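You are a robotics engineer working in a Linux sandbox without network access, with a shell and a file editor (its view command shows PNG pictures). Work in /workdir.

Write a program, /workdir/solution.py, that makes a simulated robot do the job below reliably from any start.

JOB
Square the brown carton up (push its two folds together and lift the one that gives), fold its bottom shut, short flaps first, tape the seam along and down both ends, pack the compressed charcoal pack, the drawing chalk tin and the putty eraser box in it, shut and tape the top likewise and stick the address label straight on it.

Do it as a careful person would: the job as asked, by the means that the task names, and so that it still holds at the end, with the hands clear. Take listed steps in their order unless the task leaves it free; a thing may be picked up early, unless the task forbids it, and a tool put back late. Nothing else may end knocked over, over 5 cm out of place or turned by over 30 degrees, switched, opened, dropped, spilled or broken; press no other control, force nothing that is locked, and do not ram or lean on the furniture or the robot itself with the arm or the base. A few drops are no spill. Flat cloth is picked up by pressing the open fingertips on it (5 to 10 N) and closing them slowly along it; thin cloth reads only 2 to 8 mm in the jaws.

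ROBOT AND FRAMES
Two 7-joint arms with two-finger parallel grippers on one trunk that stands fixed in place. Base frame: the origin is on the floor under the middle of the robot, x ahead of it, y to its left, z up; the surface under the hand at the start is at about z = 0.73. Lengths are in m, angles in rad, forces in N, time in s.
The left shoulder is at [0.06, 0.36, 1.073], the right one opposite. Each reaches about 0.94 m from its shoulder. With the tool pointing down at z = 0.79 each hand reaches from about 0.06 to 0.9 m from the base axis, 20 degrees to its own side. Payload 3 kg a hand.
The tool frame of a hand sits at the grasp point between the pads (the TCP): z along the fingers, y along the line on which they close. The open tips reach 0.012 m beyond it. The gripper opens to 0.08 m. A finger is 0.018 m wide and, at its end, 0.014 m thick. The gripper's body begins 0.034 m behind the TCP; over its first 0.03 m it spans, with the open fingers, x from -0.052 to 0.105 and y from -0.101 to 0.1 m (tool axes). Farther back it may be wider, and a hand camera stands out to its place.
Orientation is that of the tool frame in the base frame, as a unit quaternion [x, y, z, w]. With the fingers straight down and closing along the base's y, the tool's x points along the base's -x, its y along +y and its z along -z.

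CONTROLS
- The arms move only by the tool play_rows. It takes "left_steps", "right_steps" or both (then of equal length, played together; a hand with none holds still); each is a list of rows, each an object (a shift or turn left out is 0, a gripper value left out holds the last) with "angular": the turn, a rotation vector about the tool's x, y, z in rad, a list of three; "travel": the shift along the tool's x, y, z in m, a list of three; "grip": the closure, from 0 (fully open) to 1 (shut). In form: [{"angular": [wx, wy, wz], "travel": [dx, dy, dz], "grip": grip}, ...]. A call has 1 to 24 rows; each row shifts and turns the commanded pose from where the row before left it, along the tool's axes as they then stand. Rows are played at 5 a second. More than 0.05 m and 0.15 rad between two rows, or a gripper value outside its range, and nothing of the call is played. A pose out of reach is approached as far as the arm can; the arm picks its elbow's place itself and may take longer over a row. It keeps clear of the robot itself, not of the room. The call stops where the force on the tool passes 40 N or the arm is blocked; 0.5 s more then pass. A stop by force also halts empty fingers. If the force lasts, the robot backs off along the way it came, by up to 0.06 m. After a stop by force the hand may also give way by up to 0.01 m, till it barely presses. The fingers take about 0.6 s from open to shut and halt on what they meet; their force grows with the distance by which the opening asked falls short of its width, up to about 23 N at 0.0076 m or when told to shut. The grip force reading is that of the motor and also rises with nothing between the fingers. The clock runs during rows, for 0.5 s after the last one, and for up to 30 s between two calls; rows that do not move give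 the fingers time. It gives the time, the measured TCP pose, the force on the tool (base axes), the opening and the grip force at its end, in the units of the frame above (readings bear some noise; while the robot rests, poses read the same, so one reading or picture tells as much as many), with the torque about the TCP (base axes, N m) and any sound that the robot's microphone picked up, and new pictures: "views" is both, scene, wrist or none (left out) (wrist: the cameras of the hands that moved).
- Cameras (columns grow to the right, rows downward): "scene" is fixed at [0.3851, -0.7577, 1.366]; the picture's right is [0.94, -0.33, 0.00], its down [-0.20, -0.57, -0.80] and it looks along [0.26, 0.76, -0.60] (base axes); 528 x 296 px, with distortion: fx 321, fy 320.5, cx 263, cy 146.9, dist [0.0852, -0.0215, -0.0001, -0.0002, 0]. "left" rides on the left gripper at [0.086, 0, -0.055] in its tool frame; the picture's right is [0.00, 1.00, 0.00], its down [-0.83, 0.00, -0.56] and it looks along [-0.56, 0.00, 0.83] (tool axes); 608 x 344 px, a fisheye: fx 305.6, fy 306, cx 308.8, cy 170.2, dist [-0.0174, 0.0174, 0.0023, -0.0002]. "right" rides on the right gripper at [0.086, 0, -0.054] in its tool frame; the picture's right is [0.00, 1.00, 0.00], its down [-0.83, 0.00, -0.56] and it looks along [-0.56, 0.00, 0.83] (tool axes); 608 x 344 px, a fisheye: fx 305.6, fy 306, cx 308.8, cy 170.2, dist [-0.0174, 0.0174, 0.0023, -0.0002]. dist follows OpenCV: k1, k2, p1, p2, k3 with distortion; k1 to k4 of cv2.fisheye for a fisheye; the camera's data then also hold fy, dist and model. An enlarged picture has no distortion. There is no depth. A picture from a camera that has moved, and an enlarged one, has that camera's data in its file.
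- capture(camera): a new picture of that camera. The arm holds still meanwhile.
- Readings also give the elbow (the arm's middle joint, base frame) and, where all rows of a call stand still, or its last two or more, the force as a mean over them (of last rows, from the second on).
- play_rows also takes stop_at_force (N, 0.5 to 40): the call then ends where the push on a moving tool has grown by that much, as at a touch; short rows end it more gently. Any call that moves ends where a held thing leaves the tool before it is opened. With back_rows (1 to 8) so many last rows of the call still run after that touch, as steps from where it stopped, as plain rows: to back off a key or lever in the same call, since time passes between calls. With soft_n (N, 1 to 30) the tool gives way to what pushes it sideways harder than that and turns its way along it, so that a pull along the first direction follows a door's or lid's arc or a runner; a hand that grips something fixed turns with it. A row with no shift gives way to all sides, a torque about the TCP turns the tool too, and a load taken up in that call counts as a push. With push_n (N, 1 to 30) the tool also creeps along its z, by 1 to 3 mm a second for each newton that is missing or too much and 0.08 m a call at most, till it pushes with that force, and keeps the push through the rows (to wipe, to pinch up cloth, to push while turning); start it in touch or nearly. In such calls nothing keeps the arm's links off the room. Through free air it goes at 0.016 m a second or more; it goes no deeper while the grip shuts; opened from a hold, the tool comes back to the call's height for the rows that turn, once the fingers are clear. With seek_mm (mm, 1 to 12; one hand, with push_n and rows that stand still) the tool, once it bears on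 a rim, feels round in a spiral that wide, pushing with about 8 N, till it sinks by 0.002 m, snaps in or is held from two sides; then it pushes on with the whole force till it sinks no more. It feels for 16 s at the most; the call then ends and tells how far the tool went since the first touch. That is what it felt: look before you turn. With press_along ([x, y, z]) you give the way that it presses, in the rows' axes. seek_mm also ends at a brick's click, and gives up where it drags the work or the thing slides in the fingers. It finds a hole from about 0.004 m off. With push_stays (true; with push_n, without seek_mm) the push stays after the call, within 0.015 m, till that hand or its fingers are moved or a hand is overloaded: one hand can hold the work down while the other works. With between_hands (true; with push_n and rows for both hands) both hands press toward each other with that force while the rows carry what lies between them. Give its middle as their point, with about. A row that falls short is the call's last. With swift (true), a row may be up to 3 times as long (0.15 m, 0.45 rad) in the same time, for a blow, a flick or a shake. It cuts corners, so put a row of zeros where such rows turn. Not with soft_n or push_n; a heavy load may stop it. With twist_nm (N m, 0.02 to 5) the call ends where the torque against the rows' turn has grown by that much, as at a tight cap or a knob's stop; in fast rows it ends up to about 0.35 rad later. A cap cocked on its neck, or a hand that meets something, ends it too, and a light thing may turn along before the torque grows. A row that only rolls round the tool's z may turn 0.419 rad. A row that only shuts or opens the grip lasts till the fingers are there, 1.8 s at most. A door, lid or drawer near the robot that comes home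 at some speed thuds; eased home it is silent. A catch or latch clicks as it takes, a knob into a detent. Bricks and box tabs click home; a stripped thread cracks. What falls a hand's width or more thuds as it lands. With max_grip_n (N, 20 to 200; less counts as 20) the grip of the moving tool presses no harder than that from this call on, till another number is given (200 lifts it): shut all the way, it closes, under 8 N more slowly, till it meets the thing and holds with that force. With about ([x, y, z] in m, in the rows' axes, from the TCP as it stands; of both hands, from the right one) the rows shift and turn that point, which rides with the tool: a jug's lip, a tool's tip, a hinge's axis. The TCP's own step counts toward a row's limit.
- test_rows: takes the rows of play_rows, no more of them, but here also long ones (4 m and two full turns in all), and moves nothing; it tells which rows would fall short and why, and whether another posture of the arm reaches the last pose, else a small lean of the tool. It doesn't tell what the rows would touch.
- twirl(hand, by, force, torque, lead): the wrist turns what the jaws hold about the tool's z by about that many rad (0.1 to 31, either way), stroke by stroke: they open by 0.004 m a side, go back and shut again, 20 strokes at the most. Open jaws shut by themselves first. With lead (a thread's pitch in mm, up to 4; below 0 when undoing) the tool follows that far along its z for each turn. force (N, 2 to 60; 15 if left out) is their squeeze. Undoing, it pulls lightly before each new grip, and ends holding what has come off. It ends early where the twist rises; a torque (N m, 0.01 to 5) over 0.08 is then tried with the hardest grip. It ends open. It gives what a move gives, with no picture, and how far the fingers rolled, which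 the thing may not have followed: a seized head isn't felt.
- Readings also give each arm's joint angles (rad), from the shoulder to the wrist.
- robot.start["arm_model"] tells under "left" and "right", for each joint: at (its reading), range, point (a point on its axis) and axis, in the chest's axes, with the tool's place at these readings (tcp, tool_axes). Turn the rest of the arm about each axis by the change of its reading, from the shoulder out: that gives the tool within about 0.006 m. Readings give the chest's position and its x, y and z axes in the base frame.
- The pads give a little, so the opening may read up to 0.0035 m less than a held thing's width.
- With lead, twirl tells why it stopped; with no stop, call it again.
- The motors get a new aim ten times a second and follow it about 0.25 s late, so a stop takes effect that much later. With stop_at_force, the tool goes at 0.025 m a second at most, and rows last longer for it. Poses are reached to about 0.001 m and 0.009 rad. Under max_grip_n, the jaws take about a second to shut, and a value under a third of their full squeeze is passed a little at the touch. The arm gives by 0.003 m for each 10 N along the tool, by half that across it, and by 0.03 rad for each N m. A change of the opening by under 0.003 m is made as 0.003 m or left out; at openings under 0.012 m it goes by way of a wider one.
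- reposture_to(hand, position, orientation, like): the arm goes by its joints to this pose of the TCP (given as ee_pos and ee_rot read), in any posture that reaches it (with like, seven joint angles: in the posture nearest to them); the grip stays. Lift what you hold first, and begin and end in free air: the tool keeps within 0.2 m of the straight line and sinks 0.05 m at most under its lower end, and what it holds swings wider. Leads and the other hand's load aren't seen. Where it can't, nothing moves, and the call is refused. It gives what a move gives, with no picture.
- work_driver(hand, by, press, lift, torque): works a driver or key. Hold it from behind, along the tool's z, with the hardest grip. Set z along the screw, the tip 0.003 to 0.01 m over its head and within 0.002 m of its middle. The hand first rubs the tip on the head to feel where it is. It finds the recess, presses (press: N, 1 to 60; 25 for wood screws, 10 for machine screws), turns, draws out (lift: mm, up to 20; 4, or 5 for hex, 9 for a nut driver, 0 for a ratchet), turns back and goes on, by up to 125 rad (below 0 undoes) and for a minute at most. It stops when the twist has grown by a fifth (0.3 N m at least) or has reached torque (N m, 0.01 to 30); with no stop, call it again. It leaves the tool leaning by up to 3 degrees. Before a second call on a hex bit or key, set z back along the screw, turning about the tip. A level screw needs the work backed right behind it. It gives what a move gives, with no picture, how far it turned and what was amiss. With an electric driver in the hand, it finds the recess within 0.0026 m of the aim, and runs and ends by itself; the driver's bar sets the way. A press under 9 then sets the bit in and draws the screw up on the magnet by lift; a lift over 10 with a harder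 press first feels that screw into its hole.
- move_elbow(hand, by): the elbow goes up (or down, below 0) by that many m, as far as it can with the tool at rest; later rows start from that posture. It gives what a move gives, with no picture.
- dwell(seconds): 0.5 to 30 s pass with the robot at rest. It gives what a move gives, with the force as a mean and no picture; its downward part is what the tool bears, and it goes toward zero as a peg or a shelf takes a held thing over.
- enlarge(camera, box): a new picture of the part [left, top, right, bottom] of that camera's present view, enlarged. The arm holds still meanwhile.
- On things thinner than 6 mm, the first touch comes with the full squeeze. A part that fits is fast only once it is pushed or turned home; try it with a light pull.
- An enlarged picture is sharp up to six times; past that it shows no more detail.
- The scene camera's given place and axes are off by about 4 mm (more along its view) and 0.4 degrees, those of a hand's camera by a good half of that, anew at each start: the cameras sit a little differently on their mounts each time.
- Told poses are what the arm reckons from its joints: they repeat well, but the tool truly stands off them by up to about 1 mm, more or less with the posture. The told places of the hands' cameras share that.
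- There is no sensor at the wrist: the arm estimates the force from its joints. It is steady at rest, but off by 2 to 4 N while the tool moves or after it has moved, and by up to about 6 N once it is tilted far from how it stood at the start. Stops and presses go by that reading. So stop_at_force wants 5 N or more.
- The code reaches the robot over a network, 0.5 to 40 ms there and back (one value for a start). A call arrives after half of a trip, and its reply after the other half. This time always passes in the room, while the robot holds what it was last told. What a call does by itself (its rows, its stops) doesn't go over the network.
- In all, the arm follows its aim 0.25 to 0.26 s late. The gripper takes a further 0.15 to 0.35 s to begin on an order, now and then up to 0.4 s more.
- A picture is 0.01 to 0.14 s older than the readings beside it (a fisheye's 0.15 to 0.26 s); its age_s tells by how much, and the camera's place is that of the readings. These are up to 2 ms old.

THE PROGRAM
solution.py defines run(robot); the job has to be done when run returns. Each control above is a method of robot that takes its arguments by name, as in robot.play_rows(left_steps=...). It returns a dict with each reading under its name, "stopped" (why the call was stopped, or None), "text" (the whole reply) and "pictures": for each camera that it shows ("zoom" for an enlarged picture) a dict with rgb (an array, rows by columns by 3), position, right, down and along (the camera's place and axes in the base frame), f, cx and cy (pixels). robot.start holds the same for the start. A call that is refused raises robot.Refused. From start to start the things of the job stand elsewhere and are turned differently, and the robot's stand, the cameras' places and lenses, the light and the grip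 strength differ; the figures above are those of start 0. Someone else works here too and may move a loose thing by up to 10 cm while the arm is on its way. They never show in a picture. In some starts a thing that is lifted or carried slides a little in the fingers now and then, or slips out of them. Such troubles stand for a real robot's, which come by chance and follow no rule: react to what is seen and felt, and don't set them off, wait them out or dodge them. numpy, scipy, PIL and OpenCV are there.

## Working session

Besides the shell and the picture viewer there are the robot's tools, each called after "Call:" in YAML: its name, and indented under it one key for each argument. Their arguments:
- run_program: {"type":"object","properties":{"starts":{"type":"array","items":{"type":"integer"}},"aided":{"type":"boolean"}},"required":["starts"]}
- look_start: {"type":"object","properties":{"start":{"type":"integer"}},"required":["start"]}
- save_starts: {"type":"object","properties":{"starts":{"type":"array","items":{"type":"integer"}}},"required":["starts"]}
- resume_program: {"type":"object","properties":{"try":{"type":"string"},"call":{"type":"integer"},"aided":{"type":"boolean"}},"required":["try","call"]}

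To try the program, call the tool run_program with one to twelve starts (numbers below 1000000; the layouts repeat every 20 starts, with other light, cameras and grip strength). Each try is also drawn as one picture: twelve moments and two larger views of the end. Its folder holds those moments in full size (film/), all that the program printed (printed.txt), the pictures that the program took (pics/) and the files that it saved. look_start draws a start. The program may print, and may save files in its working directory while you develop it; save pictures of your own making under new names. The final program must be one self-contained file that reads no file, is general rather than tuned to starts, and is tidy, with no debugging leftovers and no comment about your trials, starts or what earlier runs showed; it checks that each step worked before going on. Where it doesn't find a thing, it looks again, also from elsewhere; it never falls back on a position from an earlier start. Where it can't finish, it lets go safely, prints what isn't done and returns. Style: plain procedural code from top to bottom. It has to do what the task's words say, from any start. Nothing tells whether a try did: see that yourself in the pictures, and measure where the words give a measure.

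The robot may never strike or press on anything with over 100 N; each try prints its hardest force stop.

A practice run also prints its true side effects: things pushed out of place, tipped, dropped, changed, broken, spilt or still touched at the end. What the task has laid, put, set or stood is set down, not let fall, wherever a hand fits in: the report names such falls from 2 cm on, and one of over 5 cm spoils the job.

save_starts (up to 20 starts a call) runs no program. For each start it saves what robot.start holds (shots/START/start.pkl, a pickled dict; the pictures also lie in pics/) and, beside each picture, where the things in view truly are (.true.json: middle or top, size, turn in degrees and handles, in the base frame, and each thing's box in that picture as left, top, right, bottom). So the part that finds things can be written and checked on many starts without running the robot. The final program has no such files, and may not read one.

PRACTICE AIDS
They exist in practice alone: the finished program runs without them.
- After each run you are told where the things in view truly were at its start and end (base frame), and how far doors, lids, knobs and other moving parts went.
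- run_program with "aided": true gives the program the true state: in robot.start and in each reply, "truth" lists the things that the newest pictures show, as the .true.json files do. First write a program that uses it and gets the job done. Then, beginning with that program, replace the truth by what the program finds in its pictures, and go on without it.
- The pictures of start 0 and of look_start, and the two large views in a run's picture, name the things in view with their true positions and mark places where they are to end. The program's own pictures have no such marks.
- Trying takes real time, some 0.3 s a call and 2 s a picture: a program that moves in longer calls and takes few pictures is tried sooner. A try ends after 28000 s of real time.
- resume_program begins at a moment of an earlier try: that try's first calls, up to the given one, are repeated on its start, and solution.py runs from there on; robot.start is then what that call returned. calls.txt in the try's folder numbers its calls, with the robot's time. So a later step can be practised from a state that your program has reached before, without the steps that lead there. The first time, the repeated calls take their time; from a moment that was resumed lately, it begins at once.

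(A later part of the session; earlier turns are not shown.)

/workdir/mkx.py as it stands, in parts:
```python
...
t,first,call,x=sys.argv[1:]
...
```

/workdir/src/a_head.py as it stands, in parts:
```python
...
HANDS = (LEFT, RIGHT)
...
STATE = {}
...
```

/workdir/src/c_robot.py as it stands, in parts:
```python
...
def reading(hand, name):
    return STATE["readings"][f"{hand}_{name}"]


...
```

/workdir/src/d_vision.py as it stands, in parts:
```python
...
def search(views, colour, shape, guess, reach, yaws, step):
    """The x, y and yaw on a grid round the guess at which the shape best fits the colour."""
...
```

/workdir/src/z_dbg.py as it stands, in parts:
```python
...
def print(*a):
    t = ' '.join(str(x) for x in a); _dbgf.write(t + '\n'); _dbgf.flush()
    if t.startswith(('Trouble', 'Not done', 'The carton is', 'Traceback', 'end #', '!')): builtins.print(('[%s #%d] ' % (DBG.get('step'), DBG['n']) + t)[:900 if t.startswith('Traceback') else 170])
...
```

View /workdir/runs/072_start6/up1.png

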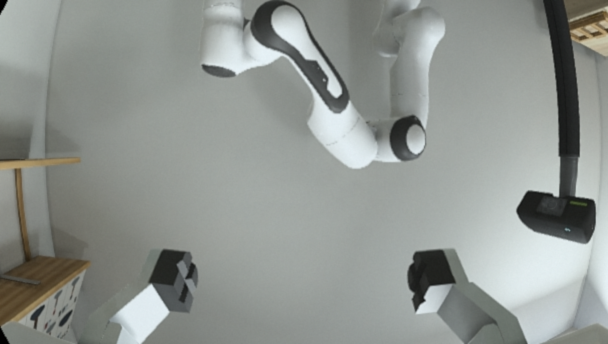

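```bash
cd /workdir && for s in 2 6 7 8 9 11; do echo == $s; python3 - <<E
import re
rows=[]
for l in open('runs/071_start$s/log.txt'):
    m=re.search(r'L\[([^\]]*)\] F\[[^\]]*\] o\S+ E\[([^\]]*)\]',l)
    if m: rows.append((l.split()[0],[round(float(x),2) for x in m.group(1).split(',')],[float(x) for x in m.group(2).split()],'forearm' in l))
seen=set()
for r in sorted(rows,key=lambda r:-r[2][1])[:40]:
    k=(tuple(round(x*20) for x in r[1]),tuple(round(x*30) for x in r[2]),r[3])
    if k not in seen and len(seen)<7: seen.add(k); print(r)
E
done
```

```text
== 2
('83', [0.48, 0.16, 1.1], [0.11, 0.45, 1.38], False)
('77', [0.47, -0.01, 1.17], [0.13, 0.41, 1.39], False)
('89', [0.5, -0.02, 1.17], [0.13, 0.37, 1.39], False)
('45', [0.68, 0.15, 0.99], [0.27, 0.35, 1.33], False)
('10', [0.48, 0.16, 1.1], [0.04, 0.33, 1.4], False)
('100', [0.66, -0.05, 1.01], [0.3, 0.33, 1.3], False)
('97', [0.51, -0.02, 1.17], [0.08, 0.31, 1.4], False)
== 6
('92', [0.45, 0.04, 1.15], [0.14, 0.46, 1.37], True)
('86', [0.44, -0.0, 1.17], [0.15, 0.45, 1.37], False)
('89', [0.44, -0.01, 1.17], [0.15, 0.44, 1.38], False)
('98', [0.45, 0.06, 1.15], [0.11, 0.44, 1.38], True)
('10', [0.48, 0.16, 1.1], [0.04, 0.34, 1.4], False)
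('34', [0.48, 0.16, 1.1], [0.05, 0.34, 1.4], False)
('54', [0.62, 0.09, 0.99], [0.23, 0.33, 1.35], False)
== 7
('10', [0.48, 0.16, 1.1], [0.05, 0.35, 1.4], False)
('1', [0.38, -0.08, 1.12], [0.1, 0.3, 1.39], False)
('4', [0.39, -0.09, 1.03], [0.1, 0.3, 1.39], False)
('7', [0.6, -0.03, 1.03], [0.23, 0.28, 1.34], False)
('29', [0.47, -0.16, 1.03], [0.18, 0.25, 1.36], False)
('32', [0.62, -0.1, 0.77], [0.32, 0.2, 1.18], False)
('57', [0.62, -0.1, 0.78], [0.32, 0.2, 1.19], False)
== 8
('82', [0.46, 0.09, 1.12], [0.12, 0.45, 1.38], True)
('87', [0.47, 0.12, 1.12], [0.11, 0.45, 1.38], True)
('83', [0.46, 0.09, 1.14], [0.11, 0.44, 1.39], True)
('76', [0.44, -0.03, 1.17], [0.13, 0.42, 1.39], False)
('84', [0.44, -0.03, 1.17], [0.12, 0.41, 1.39], False)
('44', [0.63, 0.07, 0.99], [0.25, 0.34, 1.34], False)
('10', [0.48, 0.16, 1.1], [0.04, 0.33, 1.4], False)
== 9
('82', [0.48, 0.16, 1.1], [0.12, 0.47, 1.37], False)
('76', [0.44, -0.0, 1.17], [0.15, 0.45, 1.37], False)
('130', [0.62, -0.01, 1.03], [0.31, 0.44, 1.27], False)
('91', [0.62, -0.04, 1.0], [0.33, 0.43, 1.25], False)
('88', [0.47, -0.02, 1.17], [0.15, 0.42, 1.38], False)
('147', [0.63, -0.07, 0.91], [0.37, 0.42, 1.15], False)
('145', [0.62, -0.06, 0.85], [0.37, 0.41, 1.15], False)
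== 11
('111', [0.48, 0.16, 1.11], [0.05, 0.36, 1.4], False)
('10', [0.48, 0.16, 1.1], [0.04, 0.34, 1.4], False)
('27', [0.48, 0.16, 1.1], [0.05, 0.34, 1.4], False)
('91', [0.62, -0.11, 1.0], [0.32, 0.34, 1.27], False)
('45', [0.62, 0.07, 0.99], [0.24, 0.32, 1.34], False)
('1', [0.38, -0.08, 1.12], [0.1, 0.3, 1.39], False)
('65', [0.44, -0.03, 1.17], [0.02, 0.3, 1.39], False)
```

```bash
cd /workdir && cat > x.py <<'E'
def show(t): print(t, [ (reading(h,'elbow'), reading(h,'joint angles'), reading(h,'ee_pos')) for h in HANDS], STATE['readings']['time'])
def experiment():
    call('dwell',seconds=0.5); show('now')
    for h in HANDS:
        r=call('move_elbow',hand=h,by=0.1)
    show('up')
    for h in HANDS:
        try: r=call('move_elbow',hand=h,by=0.1)
        except Exception as e: print('refused',e)
    show('up2')
E
python3 mkx.py 071_start6 6 91 x.py
```

```text
(no output)
```

Call:
resume_program:
  try: "071_start6"
  call: 91
  aided: true

```text
start 6: the program ran to its end; ended at 183 s after 5 calls; force stops 0; side effects: none; picture: runs/073_start6/film.png
truly, at the start (base frame, m): brown carton middle [0.562, -0.218, 0.732], turned -10.0 degrees; compressed charcoal pack middle [0.501, 0.088, 0.76], turned 84.0 degrees; brown carton inside top [0.555, -0.257, 0.813], turned -10.0 degrees; drawing chalk tin middle [0.589, 0.064, 0.759], turned 84.0 degrees; putty eraser box middle [0.59, 0.179, 0.765], turned 174.0 degrees; address label middle [0.724, 0.109, 0.805], turned -96.0 degrees; order board middle [0.548, 0.113, 0.746], turned 84.0 degrees; brown carton left bottom flap middle [0.518, -0.294, 0.738], turned to 0.0 degrees (shut 90.0, open 0.0); brown carton left wall middle [0.532, -0.213, 0.738], turned to 2.0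 degrees (shut 90.0, open 0.0); brown carton front bottom flap middle [0.547, -0.303, 0.732], turned to 0.0 degrees (shut 90.0, open 0.0); label feeder middle [0.75, 0.106, 0.767], turned -96.0 degrees; brown carton left top flap middle [0.546, -0.132, 0.738], turned to 0.0 degrees (shut 90.0, open 0.0); brown carton front top flap middle [0.576, -0.133, 0.732], turned to 0.0 degrees (shut 90.0, open 0.0); brown carton back bottom flap middle [0.705, -0.33, 0.741], turned to 0.0 degrees (shut 90.0, open 0.0); brown carton back wall middle [0.719, -0.245, 0.741], turned to 178.0 degrees (shut 90.0, open 0.0)
truly, at the end (base frame, m): brown carton middle [0.535, -0.222, 0.856], turned -40.0 degrees; compressed charcoal pack middle [0.501, 0.088, 0.76], turned 84.0 degrees; brown carton inside top [0.587, -0.159, 0.896], turned -40.0 degrees; drawing chalk tin middle [0.589, 0.064, 0.759], turned 84.0 degrees; putty eraser box middle [0.59, 0.179, 0.765], turned 174.0 degrees; address label middle [0.724, 0.109, 0.805], turned -96.0 degrees; brown carton front bottom flap middle [0.535, -0.221, 0.943], turned to 0.1 degrees (shut 90.0, open 0.0); brown carton left bottom flap middle [0.533, -0.114, 0.898], turned to 90.8 degrees (shut 90.0, open 0.0); brown carton back bottom flap middle [0.641, -0.097, 0.943], turned to -0.1 degrees (shut 90.0, open 0.0); brown carton left wall middle [0.502, -0.088, 0.856], turned to 89.2 degrees (shut 90.0, open 0.0); brown carton right bottom flap middle [0.643, -0.205, 0.903], turned to 83.2 degrees (shut 90.0, open 0.0); brown carton back wall middle [0.641, -0.097, 0.856], turned to 90.8 degrees (shut 90.0, open 0.0); brown carton right wall middle [0.674, -0.231, 0.856], turned to 89.2 degrees (shut 90.0, open 0.0); brown carton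 left top flap middle [0.502, -0.088, 0.774], turned to 0.0 degrees (shut 90.0, open 0.0); brown carton front top flap middle [0.535, -0.221, 0.77], turned to 0.8 degrees (shut 90.0, open 0.0)
truly, parts that move: brown carton left bottom flap turns from 90 (shut) to 0 (open) degrees: 0 at the start, 0 to 150.6 on the way, 90.8 at the end; brown carton left wall turns from 90 (shut) to 0 (open) degrees: 2 at the start, 2 to 135 on the way, 89.2 at the end; brown carton front bottom flap turns from 90 (shut) to 0 (open) degrees: 0 at the start, 0 to 0.1 on the way, 0.1 at the end; brown carton left top flap turns from 90 (shut) to 0 (open) degrees: 0 at the start, 0 to 0 on the way, 0 at the end; brown carton front top flap turns from 90 (shut) to 0 (open) degrees: 0 at the start, 0 to 0.8 on the way, 0.8 at the end; brown carton back bottom flap turns from 90 (shut) to 0 (open) degrees: 0 at the start, -2.3 to 0.3 on the way, -0.1 at the end; brown carton back wall turns from 90 (shut) to 0 (open) degrees: 178 at the start, 45 to 178 on the way, 90.8 at the end; brown carton back top flap turns from 90 (shut) to 0 (open) degrees: 0 at the start, 0 to 0.9 on the way, 0.4 at the end
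now [([0.15, 0.4429, 1.3759], [-1.312, 0.487, 2.222, 2.194, -0.506, 0.984, 0.351], [0.4377, -0.0096, 1.1676]), ([-0.0721, -0.4699, 1.351], [0.513, -0.785, -0.38, 2.555, -0.106, 1.065, -0.55], [0.4378, -0.3113, 1.1685])] 179.0
   #93 experiment:1263 left hand out of reach, approached as far as the arm can: row 1
   #94 experiment:1263 right hand out of reach, approached as far as the arm can: row 1
up [([0.1069, 0.4119, 1.392], [-1.635, 0.356, 2.48, 2.208, -0.291, 0.92, 0.199], [0.4378, -0.0096, 1.1674]), ([-0.077, -0.447, 1.3561], [0.414, -0.759, -0.302, 2.555, -0.028, 1.059, -0.614], [0.4379, -0.3113, 1.1684])] 181.2
   #95 experiment:1266 left hand out of reach, approached as far as the arm can: row 1
   #96 experiment:1266 right hand out of reach, approached as far as the arm can: row 1
up2 [([0.0811, 0.3891, 1.398], [-1.962, 0.297, 2.768, 2.213, -0.141, 0.897, 0.093], [0.4377, -0.0095, 1.1676]), ([-0.0829, -0.4108, 1.362], [0.248, -0.733, -0.169, 2.555, 0.096, 1.063, -0.717], [0.4378, -0.3111, 1.1685])] 183.4
end #96 t183 cpu 0
```

```bash
cd /workdir && for s in 2 6 8 9 11; do echo == $s; sed -n '/== 5/,/== 7/p' runs/071_start$s/dbg.txt | grep -v '#[0-9]* .*hardest' | cut -c1-170 | head -7;  grep fold_short runs/071_start$s/log.txt | cut -c1-300 | sed 's/E\[[^]]*\]//g; s/<attempt[^|]*//; s/<<module[^|]*//' | head -7; done
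```

```text
== 2
== 5 fold the bottom's short flaps  #67 t124
  fit 69 brown stan q0.93 (0.621 -0.157 -39.6) [87  1  1  1  0] err 1.6 0.2 0.4 lw=87
  fit 78 brown stan q0.93 (0.625 -0.161 -39.3) [ 89   1   1 117  91] err 1.8 0.9 -0.3 lbf=91 lw=89 rbf=82
== 6 fold the bottom's long flaps  #79 t153
  fit 81 brown stan q0.93 (0.625 -0.161 -39.4) [ 89   1   1 117  90] err 1.5 1.1 -0.4 lbf=91 lw=89 rbf=82
  fit 90 brown stan q0.93 (0.658 -0.170 -0.8) [ 88   1   3 117  90] err 1.9 -0.1 -0.8 lbf=91 lw=88 rbf=82
Trouble: stopped in row 20 (right hand): the force on the tool passed its limit at 44 N (the readings are from after the stop); the commanded pose is now the measured one
71 t131 play travel:375<fold_short_flaps:870 | L[0.4734, -0.0345, 0.9727] F[1.0, -0.6, 0.6] o0.0801  R[0.766, -0.2784, 0.9719] F[-1.3, 1.1, 1.4] o0.0801  | lw=87 c[0.564, -0.218, 0.856] y-40 t90 | 
72 t136 play fold_short_flaps:871| L[0.5304, -0.082, 0.861] F[1.2, -3.9, 3.0] o0.0801  R[0.7116, -0.2314, 0.8612] F[-3.5, 4.2, 6.5] o0.0801  | lbf=139 lw=89 rbf=128 c[0.572, -0.224, 0.856] y-39 t90 | 
73 t137 play fold_short_flaps:871| L[0.5248, -0.0784, 0.8553] F[1.5, -2.0, 2.1] o0.0801  R[0.7177, -0.2358, 0.8578] F[-5.0, 3.7, 10.7] o0.0801  | lbf=151 lw=89 rbf=136 c[0.573, -0.225, 0.856] y-39 t90 | 
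74 t146 dwel fold_short_flaps:872| L[0.5248, -0.0783, 0.8552] F[1.4, -1.9, 1.8] o0.0801  R[0.7178, -0.2359, 0.8578] F[-5.0, 3.6, 10.7] o0.0801  | lbf=151 lw=89 rbf=136 c[0.573, -0.225, 0.856] y-39 t90 | 
75 t148 play fold_short_flaps:873| L[0.5328, -0.0847, 0.9194] F[2.9, 0.5, -1.5] o0.0801  R[0.7086, -0.2306, 0.9204] F[-0.5, 1.4, 1.5] o0.0801  | lbf=91 lw=89 rbf=82 c[0.571, -0.225, 0.856] y-39 t90 | 
== 6
== 5 fold the bottom's short flaps  #76 t146
  fit 78 brown stan q0.96 (0.586 -0.157 -40.0) [87  2  1  2  1] err 0.4 0.0 -0.0 lw=87
  fit 87 brown stan q0.91 (0.589 -0.160 -39.9) [ 89   2   0 111  88] err 1.4 -0.9 0.1 lbf=91 lw=89 rbf=83
== 6 fold the bottom's long flaps  #88 t176
  fit 90 brown stan q0.92 (0.589 -0.160 -39.9) [ 89   2   0 115  88] err 1.0 -0.8 0.1 lbf=91 lw=89 rbf=83
   #92 travel:375 the left forearm leant on something, up to 14 N stops so far: 1 stopped in row 6 (left hand): the arm was blocked (forearm on something outside); the co
Trouble: stopped in row 6 (left hand): the arm was blocked (forearm on something outside); the commanded pose is now the measured one
80 t153 play travel:375<fold_short_flaps:870 | L[0.4413, -0.0343, 0.9736] F[-0.5, 0.9, -0.5] o0.0799  R[0.732, -0.278, 0.9751] F[-2.8, -0.3, -0.2] o0.0799  | lw=87 c[0.53, -0.217, 0.856] y-40 t90 | 
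81 t158 play fold_short_flaps:871| L[0.5002, -0.0849, 0.8665] F[3.0, -2.7, 2.5] o0.0799  R[0.6727, -0.2294, 0.8653] F[-2.5, 0.7, 4.8] o0.0799  | lbf=126 lw=89 rbf=123 c[0.536, -0.221, 0.856] y-40 t90 | 
82 t159 play fold_short_flaps:871| L[0.4899, -0.0768, 0.8542] F[1.4, -2.7, 1.1] o0.0799  R[0.6823, -0.2357, 0.857] F[-5.0, 2.1, 11.7] o0.0799  | lbf=150 lw=89 rbf=138 c[0.536, -0.222, 0.856] y-40 t90 | 
83 t168 dwel fold_short_flaps:872| L[0.4892, -0.0767, 0.8539] F[1.1, -2.2, 1.5] o0.0799  R[0.6823, -0.236, 0.8569] F[-3.9, 2.0, 12.1] o0.0799  | lbf=151 lw=89 rbf=138 c[0.536, -0.222, 0.856] y-40 t90 | 
84 t170 play fold_short_flaps:873| L[0.4985, -0.0836, 0.9201] F[-0.8, -1.8, -2.0] o0.0799  R[0.6738, -0.2302, 0.9206] F[-1.0, 0.6, 0.4] o0.0799  | lbf=91 lw=89 rbf=83 c[0.535, -0.222, 0.856] y-40 t90 | 
== 8
== 5 fold the bottom's short flaps  #66 t123
  fit 68 brown stan q0.93 (0.587 -0.176 -39.8) [87  2  1  2  1] err -2.5 1.6 0.2 lw=87
  fit 77 brown stan q0.94 (0.588 -0.176 -39.6) [ 89   2   0 101  88] err -1.4 2.3 0.4 lbf=92 lw=90 rbf=83
== 6 fold the bottom's long flaps  #78 t153
  fit 80 brown stan q0.94 (0.588 -0.176 -39.6) [ 89   2   0 105  88] err -1.4 2.2 0.4 lbf=92 lw=90 rbf=83
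Trouble: stopped in row 10 (left hand): the arm was blocked (forearm on something outside); the commanded pose is now the measured one
Trouble while letting go: stopped in row 2 (left hand): the arm was blocked (forearm on something outside); the commanded pose is now the measured one
70 t131 play travel:375<fold_short_flaps:870 | L[0.4402, -0.0544, 0.9739] F[-0.5, -1.5, 0.6] o0.0802  R[0.7322, -0.2974, 0.9715] F[-0.8, -1.9, 1.4] o0.0798  | lw=87 c[0.533, -0.237, 0.856] y-40 t90 | 
71 t136 play fold_short_flaps:871| L[0.4992, -0.1032, 0.8662] F[0.7, -1.9, 6.4] o0.0802  R[0.6734, -0.248, 0.8661] F[-1.4, -1.2, 4.8] o0.0802  | lbf=129 lw=90 rbf=122 c[0.538, -0.241, 0.856] y-40 t90 | 
72 t137 play fold_short_flaps:871| L[0.4892, -0.0957, 0.8544] F[1.0, -3.5, 3.8] o0.0802  R[0.683, -0.2548, 0.8569] F[-2.3, 2.3, 7.5] o0.0802  | lbf=151 lw=90 rbf=138 c[0.538, -0.241, 0.856] y-40 t90 | 
73 t146 dwel fold_short_flaps:872| L[0.4891, -0.0957, 0.8541] F[1.0, -2.9, 3.6] o0.0802  R[0.6829, -0.2552, 0.8568] F[-2.5, 1.6, 7.7] o0.0802  | lbf=152 lw=90 rbf=139 c[0.538, -0.241, 0.856] y-40 t90 | 
74 t148 play fold_short_flaps:873| L[0.4984, -0.1027, 0.9199] F[-0.2, -1.2, -0.9] o0.0802  R[0.6738, -0.2497, 0.9212] F[0.2, -1.2, 0.7] o0.0798  | lbf=92 lw=90 rbf=83 c[0.537, -0.241, 0.856] y-40 t90 | 
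== 9
== 5 fold the bottom's short flaps  #66 t122
  fit 68 brown stan q0.95 (0.587 -0.156 -39.8) [87  2  1  2  0] err 0.3 1.9 0.2 lw=87
  fit 77 brown stan q0.98 (0.586 -0.155 -39.8) [90  2  0 88 88] err 0.5 1.9 0.2 lbf=88 lw=90 rbf=87
== 6 fold the bottom's long flaps  #78 t152
  fit 80 brown stan q0.98 (0.586 -0.155 -39.8) [ 90   2   0 116  88] err 0.5 1.7 0.2 lbf=88 lw=90 rbf=87
  fit 89 brown stan q0.87 (0.624 -0.170 -0.2) [ 88   2   2 116  88] err -0.5 0.9 -0.2 lbf=87 lw=88 rbf=87
  fit 98 brown stan q0.87 (0.623 -0.168 -0.4) [88 57 53 88 88] err -1.2 1.0 -0.4 bbf=53 fbf=53 lbf=89 lw=88 rbf=89
70 t129 play travel:375<fold_short_flaps:870 | L[0.4416, -0.0332, 0.9738] F[-0.2, -1.3, -0.8] o0.0801  R[0.7328, -0.278, 0.9718] F[0.3, 1.2, -0.8] o0.0799  | lw=87 c[0.531, -0.217, 0.856] y-40 t90 | 
71 t135 play fold_short_flaps:871| L[0.5003, -0.0826, 0.8662] F[0.9, -3.0, 2.9] o0.0801  R[0.6743, -0.2273, 0.8664] F[-1.9, 0.3, 3.6] o0.0801  | lbf=125 lw=90 rbf=125 c[0.533, -0.219, 0.856] y-40 t90 | 
72 t136 play fold_short_flaps:871| L[0.4909, -0.0746, 0.8547] F[2.3, -3.4, 2.2] o0.0801  R[0.6831, -0.2338, 0.8551] F[-4.2, 1.9, 4.5] o0.0801  | lbf=145 lw=90 rbf=144 c[0.534, -0.219, 0.856] y-40 t90 | 
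73 t144 dwel fold_short_flaps:872| L[0.4908, -0.0745, 0.8547] F[2.3, -3.5, 2.7] o0.0801  R[0.6833, -0.234, 0.855] F[-4.0, 1.8, 4.0] o0.0801  | lbf=145 lw=90 rbf=144 c[0.534, -0.219, 0.856] y-40 t90 | 
74 t146 play fold_short_flaps:873| L[0.499, -0.0819, 0.9198] F[0.0, -1.7, -0.6] o0.0801  R[0.6747, -0.2287, 0.92] F[-0.5, 0.8, -0.6] o0.0799  | lbf=88 lw=90 rbf=87 c[0.533, -0.219, 0.856] y-40 t90 | 
== 11
== 5 fold the bottom's short flaps  #67 t123
  fit 69 brown stan q0.95 (0.588 -0.176 -39.9) [87  3  0  2  0] err 1.5 0.0 0.1 lw=87
  fit 77 brown stan q0.94 (0.588 -0.176 -39.7) [90  2  0 88 88] err 0.3 0.4 0.3 lbf=87 lw=90 rbf=88
== 6 fold the bottom's long flaps  #78 t151
  fit 80 brown stan q0.92 (0.588 -0.175 -39.8) [90  2  0 88 88] err 0.4 0.5 0.2 lbf=87 lw=90 rbf=88
  fit 89 brown stan q0.95 (0.623 -0.242 -0.1) [88  0  2 88 88] err -0.3 -1.7 -0.1 lbf=87 lw=88 rbf=88
  fit 98 brown stan q0.89 (0.621 -0.240 -0.4) [89 55 53 88 88] err -0.3 -0.4 -0.4 bbf=53 fbf=53 lbf=88 lw=88 rbf=88
71 t130 play travel:375<fold_short_flaps:870 | L[0.4424, -0.0541, 0.9737] F[0.4, 1.2, -0.8] o0.0800  R[0.7338, -0.2989, 0.9725] F[-2.9, 1.0, 2.4] o0.0800  | lw=87 c[0.531, -0.236, 0.856] y-40 t90 | 
72 t136 play fold_short_flaps:871| L[0.501, -0.1037, 0.8669] F[0.6, 0.0, 4.5] o0.0800  R[0.6757, -0.2482, 0.866] F[-3.5, 0.7, 6.5] o0.0800  | lbf=124 lw=90 rbf=126 c[0.535, -0.239, 0.856] y-40 t90 | 
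73 t136 play fold_short_flaps:871| L[0.4917, -0.096, 0.855] F[4.9, -2.9, 3.9] o0.0800  R[0.6848, -0.255, 0.8553] F[-5.7, 2.7, 7.6] o0.0800  | lbf=144 lw=90 rbf=145 c[0.535, -0.239, 0.856] y-40 t90 | 
74 t145 dwel fold_short_flaps:872| L[0.4916, -0.096, 0.855] F[4.5, -2.4, 4.3] o0.0800  R[0.6853, -0.2558, 0.8551] F[-5.7, 2.2, 7.2] o0.0800  | lbf=144 lw=90 rbf=146 c[0.535, -0.239, 0.856] y-40 t90 | 
75 t147 play fold_short_flaps:873| L[0.5, -0.1032, 0.9193] F[0.4, 1.3, -1.7] o0.0800  R[0.676, -0.2499, 0.9205] F[-4.1, 0.4, 0.5] o0.0800  | lbf=87 lw=90 rbf=88 c[0.535, -0.239, 0.856] y-40 t90 | 
```

```bash
cd /workdir && sed -n '/== 2/,$p' runs/071_start7/dbg.txt | cut -c1-200; sed -n '28,60p' runs/071_start7/log.txt | cut -c1-330 | sed 's/E\[[^]]*\]//g; s/<[a-z<][^|]*//'
```

```text
== 2 lay the flat carton out  #21 t36
  fit 23 brown flat q1.00 (0.544 -0.235 -90.2) err 1.0 0.2 -0.2 
  fit 30 brown flat q1.00 (0.620 -0.314 -90.2) err 0.6 -0.6 -0.2 
== 3 square the carton up  #31 t53
   #52 square_up:782 stops so far: 1, the hardest at 50 N stopped in row 10 (right hand): the force on the tool passed its limit at 50 N (the readings are from after the stop); the 
Trouble: stopped in row 10 (right hand): the force on the tool passed its limit at 50 N (the readings are from after the stop); the commanded pose is now the measured one
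   #53 let_go:1124 stops so far: 1, the hardest at 50 N
   #54 travel:375 stops so far: 1, the hardest at 50 N
   #55 travel:375 stops so far: 1, the hardest at 50 N
Trouble: a hand met something beside the flat carton
   #57 let_go:1124 stops so far: 1, the hardest at 50 N
   #58 travel:375 stops so far: 1, the hardest at 50 N
Not done: square the carton up; stand the carton on end; fold the bottom's short flaps; fold the bottom's long flaps; tape the bottom; turn the carton over; open the top; pack the charcoal pack; pack 
end #58 t108 cpu 5
28 t49 play lay_out_flat:735| R[0.6198, -0.3155, 0.7761] F[0.6, -0.6, -1.8] o0.0798  | lw=2 c[0.619, -0.233, 0.732] y-90 t0 | 
29 t53 play travel:375| L[0.4692, -0.1646, 1.0283] F[-0.2, 0.2, 2.8] o0.0801  R[0.4691, -0.4664, 1.0281] F[1.7, -0.6, 0.8] o0.0798  | lw=2 c[0.619, -0.233, 0.732] y-90 t0 | 
30 t0 capt pictures:572|  | lw=2 c[0.619, -0.233, 0.732] y-90 t0 | taken
31 t0 capt pictures:572|  | lw=2 c[0.619, -0.233, 0.732] y-90 t0 | taken
32 t58 play travel:375| L[0.6199, -0.1028, 0.7688] F[0.3, -0.5, 1.7] o0.0501  R[0.6194, -0.4964, 0.7834] F[0.2, 0.0, 1.2] o0.0498  | lw=2 c[0.619, -0.233, 0.732] y-90 t0 | 
33 t60 play break_folds_open:758| L[0.6201, -0.1038, 0.7435] F[-0.3, -1.2, 1.6] o0.0501  R[0.619, -0.4976, 0.7589] F[0.4, -0.7, 1.7] o0.0498  | lw=2 c[0.619, -0.233, 0.732] y-90 t0 | 
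34 t62 play break_folds_open:760| L[0.6205, -0.1157, 0.7429] F[-0.1, 4.4, 1.3] o0.0501  R[0.6194, -0.4854, 0.7772] F[0.5, -4.0, -0.8] o0.0507  | lw=2 c[0.619, -0.234, 0.737] y-90 t3 | 
35 t62 play break_folds_open:762| L[0.6216, -0.1162, 0.7429] F[0.4, 8.2, 1.8] o0.0501  R[0.6187, -0.4856, 0.7781] F[0.9, -7.4, -0.6] o0.0513  | lw=2 c[0.619, -0.234, 0.737] y-90 t3 | 
36 t63 play break_folds_open:762| L[0.6228, -0.1167, 0.7429] F[0.5, 12.9, 3.2] o0.0501  R[0.6189, -0.4857, 0.7783] F[0.3, -11.2, 0.0] o0.0516  | lw=2 c[0.619, -0.235, 0.737] y-90 t3 | 
37 t64 play break_folds_open:762| L[0.6229, -0.117, 0.7429] F[0.0, 15.4, 1.5] o0.0501  R[0.619, -0.4852, 0.779] F[0.5, -13.9, 0.2] o0.0522  | lw=2 c[0.619, -0.235, 0.738] y-90 t3 | 
38 t65 play break_folds_open:762| L[0.6239, -0.1175, 0.7429] F[0.0, 19.4, 2.4] o0.0501  R[0.6195, -0.4852, 0.7796] F[-0.1, -18.0, 0.2] o0.0528  | lw=2 c[0.619, -0.236, 0.738] y-90 t3 | 
39 t66 play break_folds_open:762| L[0.6237, -0.1177, 0.7429] F[0.0, 23.5, 3.9] o0.0501  R[0.6198, -0.4849, 0.78] F[-0.1, -21.9, 0.6] o0.0534  | lw=2 c[0.619, -0.236, 0.738] y-90 t3 | 
40 t68 play break_folds_open:765| L[0.623, -0.1072, 0.7428] F[0.8, 18.5, 3.7] o0.0501  R[0.6197, -0.4612, 0.861] F[0.0, -21.9, 4.5] o0.0531  | lw=2 c[0.62, -0.222, 0.761] y-90 t16 | 
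41 t72 play break_folds_open:768| L[0.6202, -0.1035, 0.7431] F[2.8, -0.8, 0.9] o0.0501  R[0.6193, -0.4978, 0.7592] F[0.1, 0.9, 0.4] o0.0501  | lw=2 c[0.619, -0.234, 0.732] y-90 t0 | 
42 t76 play travel:375| L[0.6202, -0.104, 0.7687] F[0.6, 0.4, 0.2] o0.0501  R[0.6185, -0.4952, 0.7815] F[1.0, -0.6, 0.6] o0.0501  | lw=2 c[0.619, -0.234, 0.732] y-90 t0 | 
43 t78 play break_folds_open:758| L[0.62, -0.1037, 0.7434] F[0.4, 0.3, 2.0] o0.0501  R[0.6197, -0.4952, 0.7558] F[0.3, -0.7, 1.4] o0.0501  | lw=2 c[0.619, -0.234, 0.732] y-90 t0 | 
44 t80 play break_folds_open:760| L[0.6213, -0.1154, 0.743] F[-0.3, 4.1, 1.7] o0.0501  R[0.6192, -0.4835, 0.774] F[-0.5, -5.3, -0.6] o0.0507  | lw=2 c[0.62, -0.234, 0.737] y-90 t3 | 
45 t80 play break_folds_open:762| L[0.6218, -0.1158, 0.7432] F[-0.3, 8.2, 1.4] o0.0501  R[0.6194, -0.4834, 0.7746] F[-0.3, -8.3, -1.1] o0.0513  | lw=2 c[0.62, -0.234, 0.737] y-90 t3 | 
46 t81 play break_folds_open:762| L[0.6217, -0.1163, 0.743] F[0.0, 12.3, 1.4] o0.0501  R[0.6195, -0.4833, 0.7744] F[-0.4, -12.0, -0.7] o0.0519  | lw=2 c[0.62, -0.234, 0.737] y-90 t3 | 
47 t82 play break_folds_open:762| L[0.6231, -0.1166, 0.7429] F[-0.4, 15.1, 1.7] o0.0501  R[0.6199, -0.4834, 0.7748] F[0.0, -15.4, -0.3] o0.0525  | lw=2 c[0.62, -0.235, 0.737] y-90 t3 | 
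48 t83 play break_folds_open:762| L[0.6235, -0.1173, 0.7429] F[0.2, 19.0, 4.3] o0.0501  R[0.6194, -0.4832, 0.7755] F[0.2, -18.6, 0.8] o0.0531  | lw=2 c[0.619, -0.235, 0.737] y-90 t3 | 
49 t84 play break_folds_open:762| L[0.6245, -0.1174, 0.7429] F[1.3, 22.7, 4.0] o0.0501  R[0.6197, -0.4828, 0.7758] F[0.0, -21.7, 1.0] o0.0537  | lw=2 c[0.619, -0.235, 0.738] y-90 t3 | 
50 t85 play break_folds_open:762| L[0.6249, -0.1176, 0.7429] F[1.6, 25.5, 6.2] o0.0501  R[0.6193, -0.4825, 0.777] F[0.6, -25.0, 1.4] o0.0543  | lw=2 c[0.619, -0.236, 0.738] y-90 t3 | 
51 t87 play break_folds_open:765| L[0.6206, -0.1142, 0.7439] F[0.4, 0.3, 0.0] o0.0501  R[0.6195, -0.447, 0.8542] F[1.7, -1.1, 0.7] o0.0501  | lw=2 c[0.619, -0.228, 0.766] y-90 t18 | 
52 t90 play square_up:782| L[0.6218, -0.1026, 0.7431] F[0.2, 1.4, -0.5] o0.0501  R[0.6232, -0.3845, 0.9192] F[0.0, -1.8, 0.0] o0.0657  | lw=10 c[0.621, -0.211, 0.783] y-90 t28 | stops so far: 1, the hardest at 50 N stopped in row 10 (right hand): the force on the tool passed its 
53 t91 play let_go:1124| L[0.6224, -0.104, 0.7718] F[0.4, 1.8, 0.0] o0.0501  R[0.6226, -0.3888, 0.9486] F[0.7, -0.4, -1.0] o0.0552  | lw=10 c[0.621, -0.209, 0.79] y-90 t32 | stops so far: 1, the hardest at 50 N
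54 t96 play travel:375| L[0.4805, 0.1595, 1.099] F[0.7, -1.8, 0.4] o0.0501  R[0.4784, -0.5781, 1.0999] F[2.3, 0.4, 1.1] o0.0549  |  c[0.621, -0.186, 0.732] y-90 t0 | stops so far: 1, the hardest at 50 N
55 t101 play travel:375| L[0.6212, -0.1024, 0.7675] F[-0.1, 0.5, -0.1] o0.0501  R[0.619, -0.4986, 0.7842] F[0.3, -0.1, 0.6] o0.0501  | lw=3 c[0.621, -0.186, 0.732] y-90 t0 | stops so far: 1, the hardest at 50 N
56 t103 play break_folds_open:758| L[0.6205, -0.1037, 0.7513] F[-0.8, 0.5, 1.5] o0.0501  R[0.6192, -0.4963, 0.7624] F[0.6, 0.2, 0.2] o0.0501  | lw=2 c[0.621, -0.186, 0.732] y-90 t0 | stops so far: 1, the hardest at 50 N stopped in row 1 (left hand): the force on the tool change
57 t104 play let_go:1124| L[0.6201, -0.1024, 0.7803] F[1.2, -0.3, -0.3] o0.0501  R[0.6195, -0.5097, 0.7889] F[0.7, -0.9, -0.4] o0.0501  | lw=2 c[0.621, -0.186, 0.732] y-90 t0 | stops so far: 1, the hardest at 50 N
58 t108 play travel:375| L[0.4812, 0.1605, 1.1] F[0.6, 0.6, 0.4] o0.0501  R[0.481, -0.5814, 1.0996] F[-0.5, -0.7, -0.7] o0.0501  |  c[0.621, -0.186, 0.732] y-90 t0 | stops so far: 1, the hardest at 50 N
```

View /workdir/runs/071_start7/film.png

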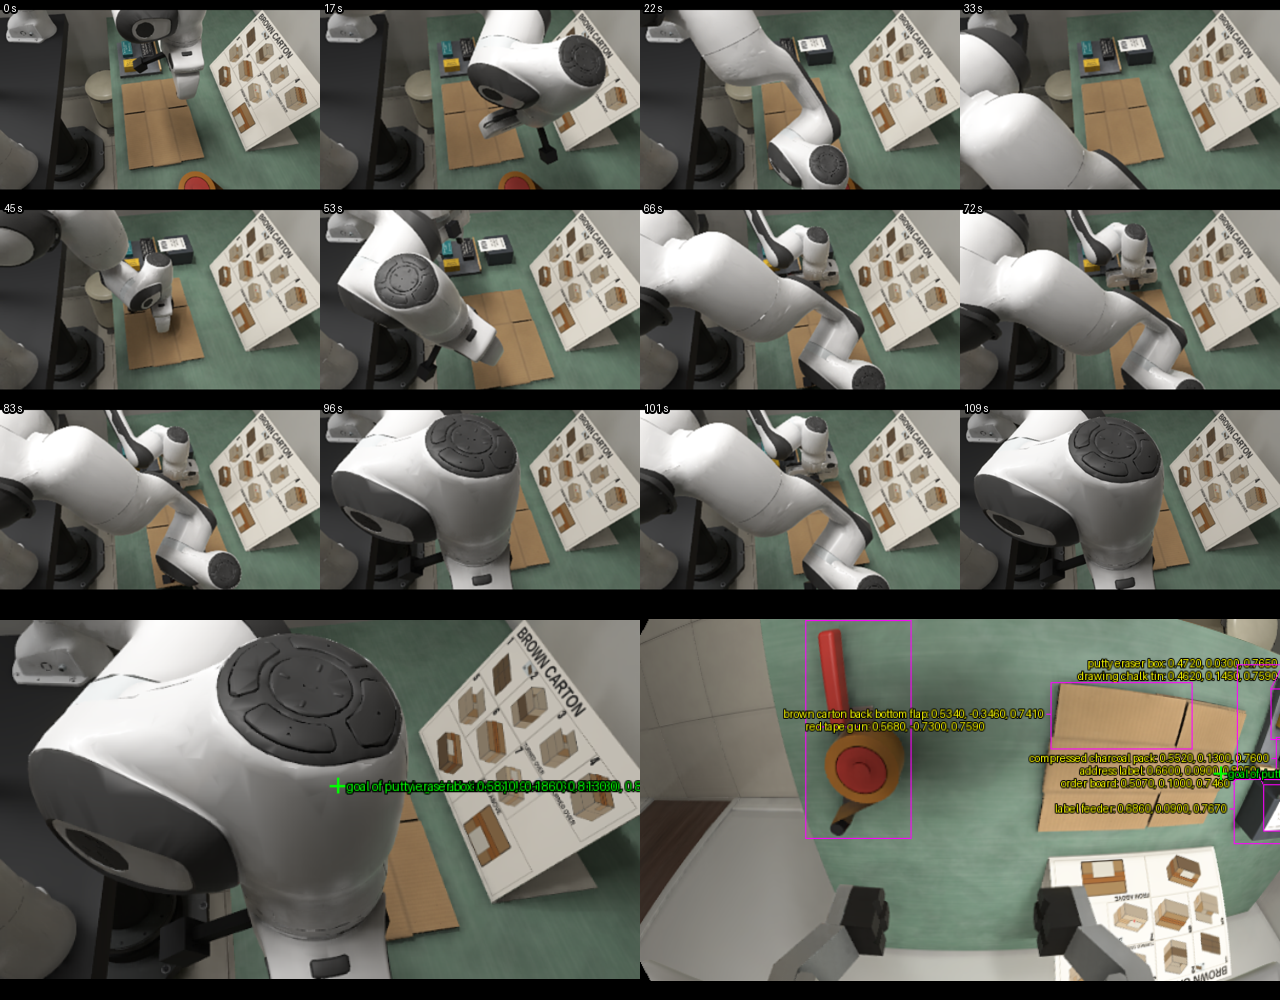

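```bash
cd /workdir && for f in runs/0[567]*/log.txt; do python3 - <<E
import re
out=[]
for l in open('$f'):
    if 'break_folds' in l.split('|')[0] and 'travel' not in l:
        F=re.findall(r'F\[([^\]]*)\]',l); lw=re.search(r'lw=(\d+)',l)
        if len(F)==2: out.append('%.0f/%s'%((float(F[0].split(',')[1])-float(F[1].split(',')[1]))/2, lw and lw.group(1)))
if out: print('$f'[5:-8],' '.join(out))
E
done; grep -n "def \|nook\|V-grip" lib0.py | head -60
```

```text
057_start6 0/2 5/2 8/2 11/2 15/2 19/9 21/9 25/9 3/38
063_start14 -1/2 4/2 7/2 11/2 14/9 17/9 21/9 24/10 2/38
063_start6 1/2 3/2 6/2 11/2 15/2 19/2 21/10 24/10 4/37
071_start11 0/2 6/2 9/2 13/2 16/6 19/10 22/10 3/39
071_start2 -0/2 4/2 7/2 9/5 13/8 15/8 18/9 21/9 23/9 3/36
071_start6 0/2 4/2 7/2 10/2 14/9 17/9 20/10 24/10 3/36
071_start7 -0/2 4/2 8/2 12/2 15/2 19/2 23/2 20/2 -1/2 0/2 5/2 8/2 12/2 15/2 19/2 22/2 25/2 1/2 0/2
071_start8 1/2 6/2 9/2 12/2 16/2 18/9 22/10 26/10 4/37
071_start9 -0/2 3/2 7/2 9/7 13/8 18/9 20/9 24/9 3/37
5:def run(robot):
9:def Rz(a): return Rot.from_euler('z',a).as_matrix()
10:def Ry(a): return Rot.from_euler('y',a).as_matrix()
11:def Rx(a): return Rot.from_euler('x',a).as_matrix()
12:def RV(axis,a): return Rot.from_rotvec(np.array(axis,float)/np.linalg.norm(axis)*a).as_matrix()
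13:def V(*a): return np.array(a,float)
14:def unit(v): return np.array(v,float)/np.linalg.norm(v)
20:def tool(z,x):
22:def note(r):
29:def begin(robot):
32:def pose(h):
34:def force(h): return np.array(S['r'][h+'_contact_force'])
35:def ang(R0,R1): return Rot.from_matrix(R0.T@R1).magnitude()
36:def between(a,b,t):
38:def play(paths,grip=None,v=0.045,w=0.14,quiet=False,**kw):
72:def move(h,p,R=None,grip=None,**kw):
74:def shift(h,d,**kw): return move(h,S['cmd'][h][0]+np.array(d,float),**kw)
75:def setgrip(h,g,**kw): return move(h,S['cmd'][h][0],grip=g,**kw)
76:def dwell(t):
78:def save(name,pic):
81:def look_pose(target,dist,az,el):
85:def shot(name,cam='scene',box=None):
90:def sshot(name,c,half=0.22):
96:def state(tag=''):
101:def gun_hand(roller,u,beta,grasp):
105:def gun_truth(h=R_):
109:def fm(h): print('   F',S['r'][h+'_contact_force'],'M',S['r'][h+'_moment'],'op',S['r'][h+'_opening'],S['r'][h+'_grasp_force'],'q',S['r'][h+'_joint angles'])
110:def carton():
113:def theta():
120:def gun_frame():
123:def take_gun(G0,GR):
126:def lay_gun(G0,GR):
130:def open_tube(O,ex,slide,top=135,hold=8):
133:    def attitude(la):
148:    def a(t): return A+slide*np.interp(t,(30,90),(0,1))*ex
149:    def fold(t): return a(t)+0.22*ex+0.0035*UP+0.16*(np.cos(t*D)*ex+np.sin(t*D)*UP)
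150:    def rp(t,sq=0,pen=0):
153:    def lp(t,sq=0): return a(t)+(sq+min(-0.009,0.058/np.tan(t*D)-0.0035/np.sin(t*D)-0.051))*ex+0.0135*UP,RL
165:def squeezer(h,c,w,half,roll,cone):
169:def flip(c,w,c1,pen=0.005,h0=0.112,k=12):
181:def park_gun():
186:def flap_grip(c,n,w,a,r=0.066):
190:def tip_up(c,n,c1,psi):
206:def tip_pose(pt,R,gap,side,edge=0):
210:def stand():
217:def short_pose(h,c,l,phi,r=0.05,tau=25*D):
222:def long_pose(h,c,l,phi,r=0.055,tau=35*D):
227:def both(f,seq): return {h:[f(h,*a) for a in seq] for h in (L,R_)}
228:def lifted(pR,d): return pR[0]+np.array(d,float),pR[1]
229:def fold_short(c,l,top=153):
236:def fold_long(c,l,a0=-30):
245:def carry(c,w,c1,psi,lift=0.004,a=0):
246:    def grip(c,w):
255:def straddle(c,u,a,depth,tau=25*D):
258:def side_hold(c,u,a,depth,tau=35*D,s=0.062):
261:def splay_pose(h,c,l,a,r=0.06,tau=20*D):
265:def splay(c,l,top=85):
273:def pack(name,c,l,floor,tau,depth=0.013,off=-0.003,fall=0.0):
289:def tape(c,u):
```

```bash
cd /workdir && sed -n '/== 9/,$p' runs/071_start9/dbg.txt | cut -c1-200; grep -n "pack\|hover" runs/071_start9/log.txt | cut -c1-330 | sed 's/E\[[^]]*\]//g; s/<[a-z<][^|]*//; s/| [a-z]*=.*|/|/'; sed -n '/== 7/,$p' runs/071_start11/dbg.txt | cut -c1-200; sed -n '99,125p' runs/071_start11/log.txt | cut -c1-400 | sed 's/E\[[^]]*\]//g; s/<[a-z<][^|]*//; s/| [a-z]*=.*|/|/' | cut -c1-230
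```

```text
== 9 open the top  #156 t314
  fit 158 brown upri q0.97 (0.573 -0.220 -0.2) [92  3  3  1  0] err -1.0 1.2 -0.2 bbf=90 fbf=90 lw=88 rbf=90
  fit 167 brown upri q0.94 (0.591 -0.159 -40.2) [92  2  2  1  1] err -0.0 1.2 -0.2 bbf=90 fbf=90 lw=88 rbf=90
  fit 176 brown upri q0.92 (0.590 -0.159 -40.6) [ 92 -47 -49   1   1] err -1.3 0.8 -0.6 bbf=90 btf=-48 fbf=90 ftf=-49 lw=88 rbf=90
== 10 pack the charcoal pack  #177 t355
  fit 180 print  q0.00 (0.559 0.185 91.2) err -36.6 -37.8 -4.8 
  fit 180 print  q0.93 (0.595 0.225 95.4) err -0.9 1.8 -0.6 
  fit 182 print  q1.00 (0.595 0.224 95.5) err -0.7 0.7 -0.5 
Trouble: the hand met something over the charcoal pack
  fit 188 print  q0.09 (0.602 0.219 91.3) err 35.3 3.4 -0.7 
  fit 188 print  q0.93 (0.566 0.217 -88.0) err -0.9 0.8 -0.0 
  fit 190 print  q0.97 (0.566 0.217 -88.0) err -1.2 0.8 -0.0 
Trouble: the hand met something over the charcoal pack
Not done: pack the charcoal pack; pack the chalk tin; pack the eraser box; fold the top's short flaps; fold the top's long flaps; tape the top; stick the label on; take the hands clear
end #194 t389 cpu 11
11:11 t22 play travel:375| R[0.6328, -0.4833, 0.9286] F[-0.6, -0.6, 1.1] o0.0559  | 
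12:12 t0 capt pictures:572|  | taken
102:102 t203 play travel:375| R[0.577, -0.6725, 0.927] F[-0.2, -0.7, 0.2] o0.0561  | 
103:103 t0 capt pictures:572|  | taken
181:181 t366 play travel:375| L[0.5952, 0.2289, 0.8932] F[-0.3, -2.5, 0.8] o0.0721  | 
182:182 t0 capt pictures:572|  | taken
183:183 t367 play pack:1040| L[0.5954, 0.2267, 0.7976] F[0.1, -2.0, 0.1] o0.0721  | 
184:184 t369 play pack:1041| L[0.5952, 0.2265, 0.7859] F[0.6, -1.3, 0.4] o0.0721  | stopped in row 1 (left hand): the force on the tool changed by as much as was asked; the commanded pose now lies on the row's line, as far along as the 
189:189 t381 play travel:375| L[0.5658, 0.2204, 0.8918] F[0.7, -2.9, 1.0] o0.0721  | 
190:190 t0 capt pictures:572|  | taken
191:191 t382 play pack:1040| L[0.5661, 0.2193, 0.7978] F[0.5, -1.7, 0.1] o0.0721  | 
192:192 t384 play pack:1041| L[0.5657, 0.2191, 0.7839] F[0.1, -2.2, 1.0] o0.0721  | stopped in row 1 (left hand): the force on the tool changed by as much as was asked; the commanded pose now lies on the row's line, as far along as the t
== 7 tape the bottom  #99 t194
  fit 103 red gun_ q1.00 (0.616 -0.754 0.2) 
   #109 roll:910 heard: thud stopped in row 4 (right hand): the held thing left the tool; the commanded pose is now the measured one
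Trouble: stopped in row 4 (right hand): the held thing left the tool; the commanded pose is now the measured one
  fit 115 red gun_ q0.00 (0.743 -0.344 0.2) err -87.4 11.3 -12.8 
  fit 115 red gun_ q0.06 (0.866 -0.336 -16.4) err 36.2 19.8 -29.4 
  fit 117 red gun_ q0.00 (0.743 -0.344 0.2) 
  fit 117 red gun_ q0.32 (0.887 -0.383 -159.0) 
  fit 119 red gun_ q0.00 (0.743 -0.344 0.2) 
  fit 119 red gun_ q0.34 (0.862 -0.362 -167.4) 
  fit 121 red gun_ q0.00 (0.743 -0.344 0.2) 
  fit 121 red gun_ q0.58 (0.872 -0.395 -159.3) 
   #122 travel:375 right hand out of reach, approached as far as the arm can: row 13 (row 13: the arm would meet the other arm; short by 0.024 m and 0.14 rad)
Trouble: a pose is out of reach
   #123 let_go:1124 left hand out of reach, approached as far as the arm can: row 1 (row 1: the arm would meet the other arm; short by 0.012 m and 0.0 rad) right hand out of reach,
Trouble while letting go: a pose is out of reach
Not done: tape the bottom; turn the carton over; open the top; pack the charcoal pack; pack the chalk tin; pack the eraser box; fold the top's short flaps; fold the top's long flaps; tape the top; sti
end #123 t247 cpu 9
99 t0 capt pictures:572|  | taken
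100 t198 play travel:375| L[0.5639, -0.2398, 0.98] F[0.8, 0.3, 0.1] o0.0640  R[0.4801, -0.5795, 1.0995] F[-0.7, 0.2, 0.5] o0.0642  | 
101 t200 play tape_seam:952| L[0.5646, -0.2401, 0.9198] F[-0.6, -2.7, 9.7] o0.0630  | 
102 t203 play travel:375| R[0.5724, -0.7679, 0.9281] F[0.1, 0.1, 0.4] o0.0562  | 
103 t0 capt pictures:572|  | taken
104 t204 play take_gun:695| R[0.5736, -0.7665, 0.813] F[-2.8, 1.0, 0.6] o0.0562  | 
105 t207 play take_gun:696| R[0.574, -0.7664, 0.7578] F[-0.7, 0.2, 0.1] o0.0562  | 
106 t209 play set_jaws:340| R[0.5736, -0.7663, 0.758] F[-0.1, -0.6, 0.1] o0.0220  | 
107 t210 play take_gun:699| R[0.5737, -0.7659, 0.7774] F[0.1, 1.3, -3.0] o0.0219  | 
108 t215 play tape_seam:955| R[0.6746, -0.4376, 1.1183] F[-3.3, -2.1, -0.5] o0.0219  | 
109 t217 play roll:910| R[0.7425, -0.3441, 1.119] F[-3.1, -2.3, 2.5] o0.0000  | heard: thud stopped in row 4 (right hand): the held thing left the tool; the commanded pose is now the measured one
110 t218 play let_go:1124| L[0.5516, -0.2402, 0.9467] F[2.6, -0.1, 0.0] o0.0641  R[0.7422, -0.3746, 1.1181] F[-3.8, -1.8, 3.5] o0.0000  | 
111 t223 play travel:375| L[0.4809, 0.1593, 1.1053] F[0.8, -0.8, -1.0] o0.0640  R[0.4803, -0.5806, 1.0985] F[0.0, -0.7, 2.3] o0.0000  | 
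112 t228 play travel:375| L[0.5648, -0.2392, 0.9802] F[1.4, 0.5, -0.5] o0.0640  R[0.4808, -0.5795, 1.0998] F[0.2, 0.1, 1.0] o0.0640  | 
113 t230 play tape_seam:952| L[0.5645, -0.2407, 0.9196] F[-0.1, -0.3, 10.7] o0.0629  | 
114 t233 play travel:375| R[0.7011, -0.3571, 0.9283] F[-1.5, -0.1, 1.6] o0.0560  | 
115 t0 capt pictures:572|  | taken
116 t235 play travel:375| R[0.6705, -0.3434, 1.0285] F[0.1, -0.8, 0.5] o0.0560  | 
117 t0 capt pictures:572|  | taken
118 t239 play travel:375| R[0.6854, -0.4133, 1.0639] F[-0.2, 1.0, 0.2] o0.0560  | 
119 t0 capt pictures:572|  | taken
120 t243 play travel:375| R[0.6398, -0.2581, 1.154] F[-0.5, 0.7, 0.3] o0.0560  | 
121 t0 capt pictures:572|  | taken
122 t247 play travel:375| R[0.8349, -0.3385, 0.9906] F[-0.6, 0.0, 0.5] o0.0560  | right hand out of reach, approached as far as the arm can: row 13 (row 13: the arm would meet the other arm; short by 0.024 m and 0.14 rad)
123 t247 play let_go:1124| L[0.5642, -0.2405, 0.9204] F[1.6, 1.7, 7.9] o0.0635  R[0.8342, -0.3386, 0.9979] F[-0.2, -0.1, 0.0] o0.0560  | left hand out of reach, approached as far as the arm can: row 1 (row 1: the arm would meet th
```

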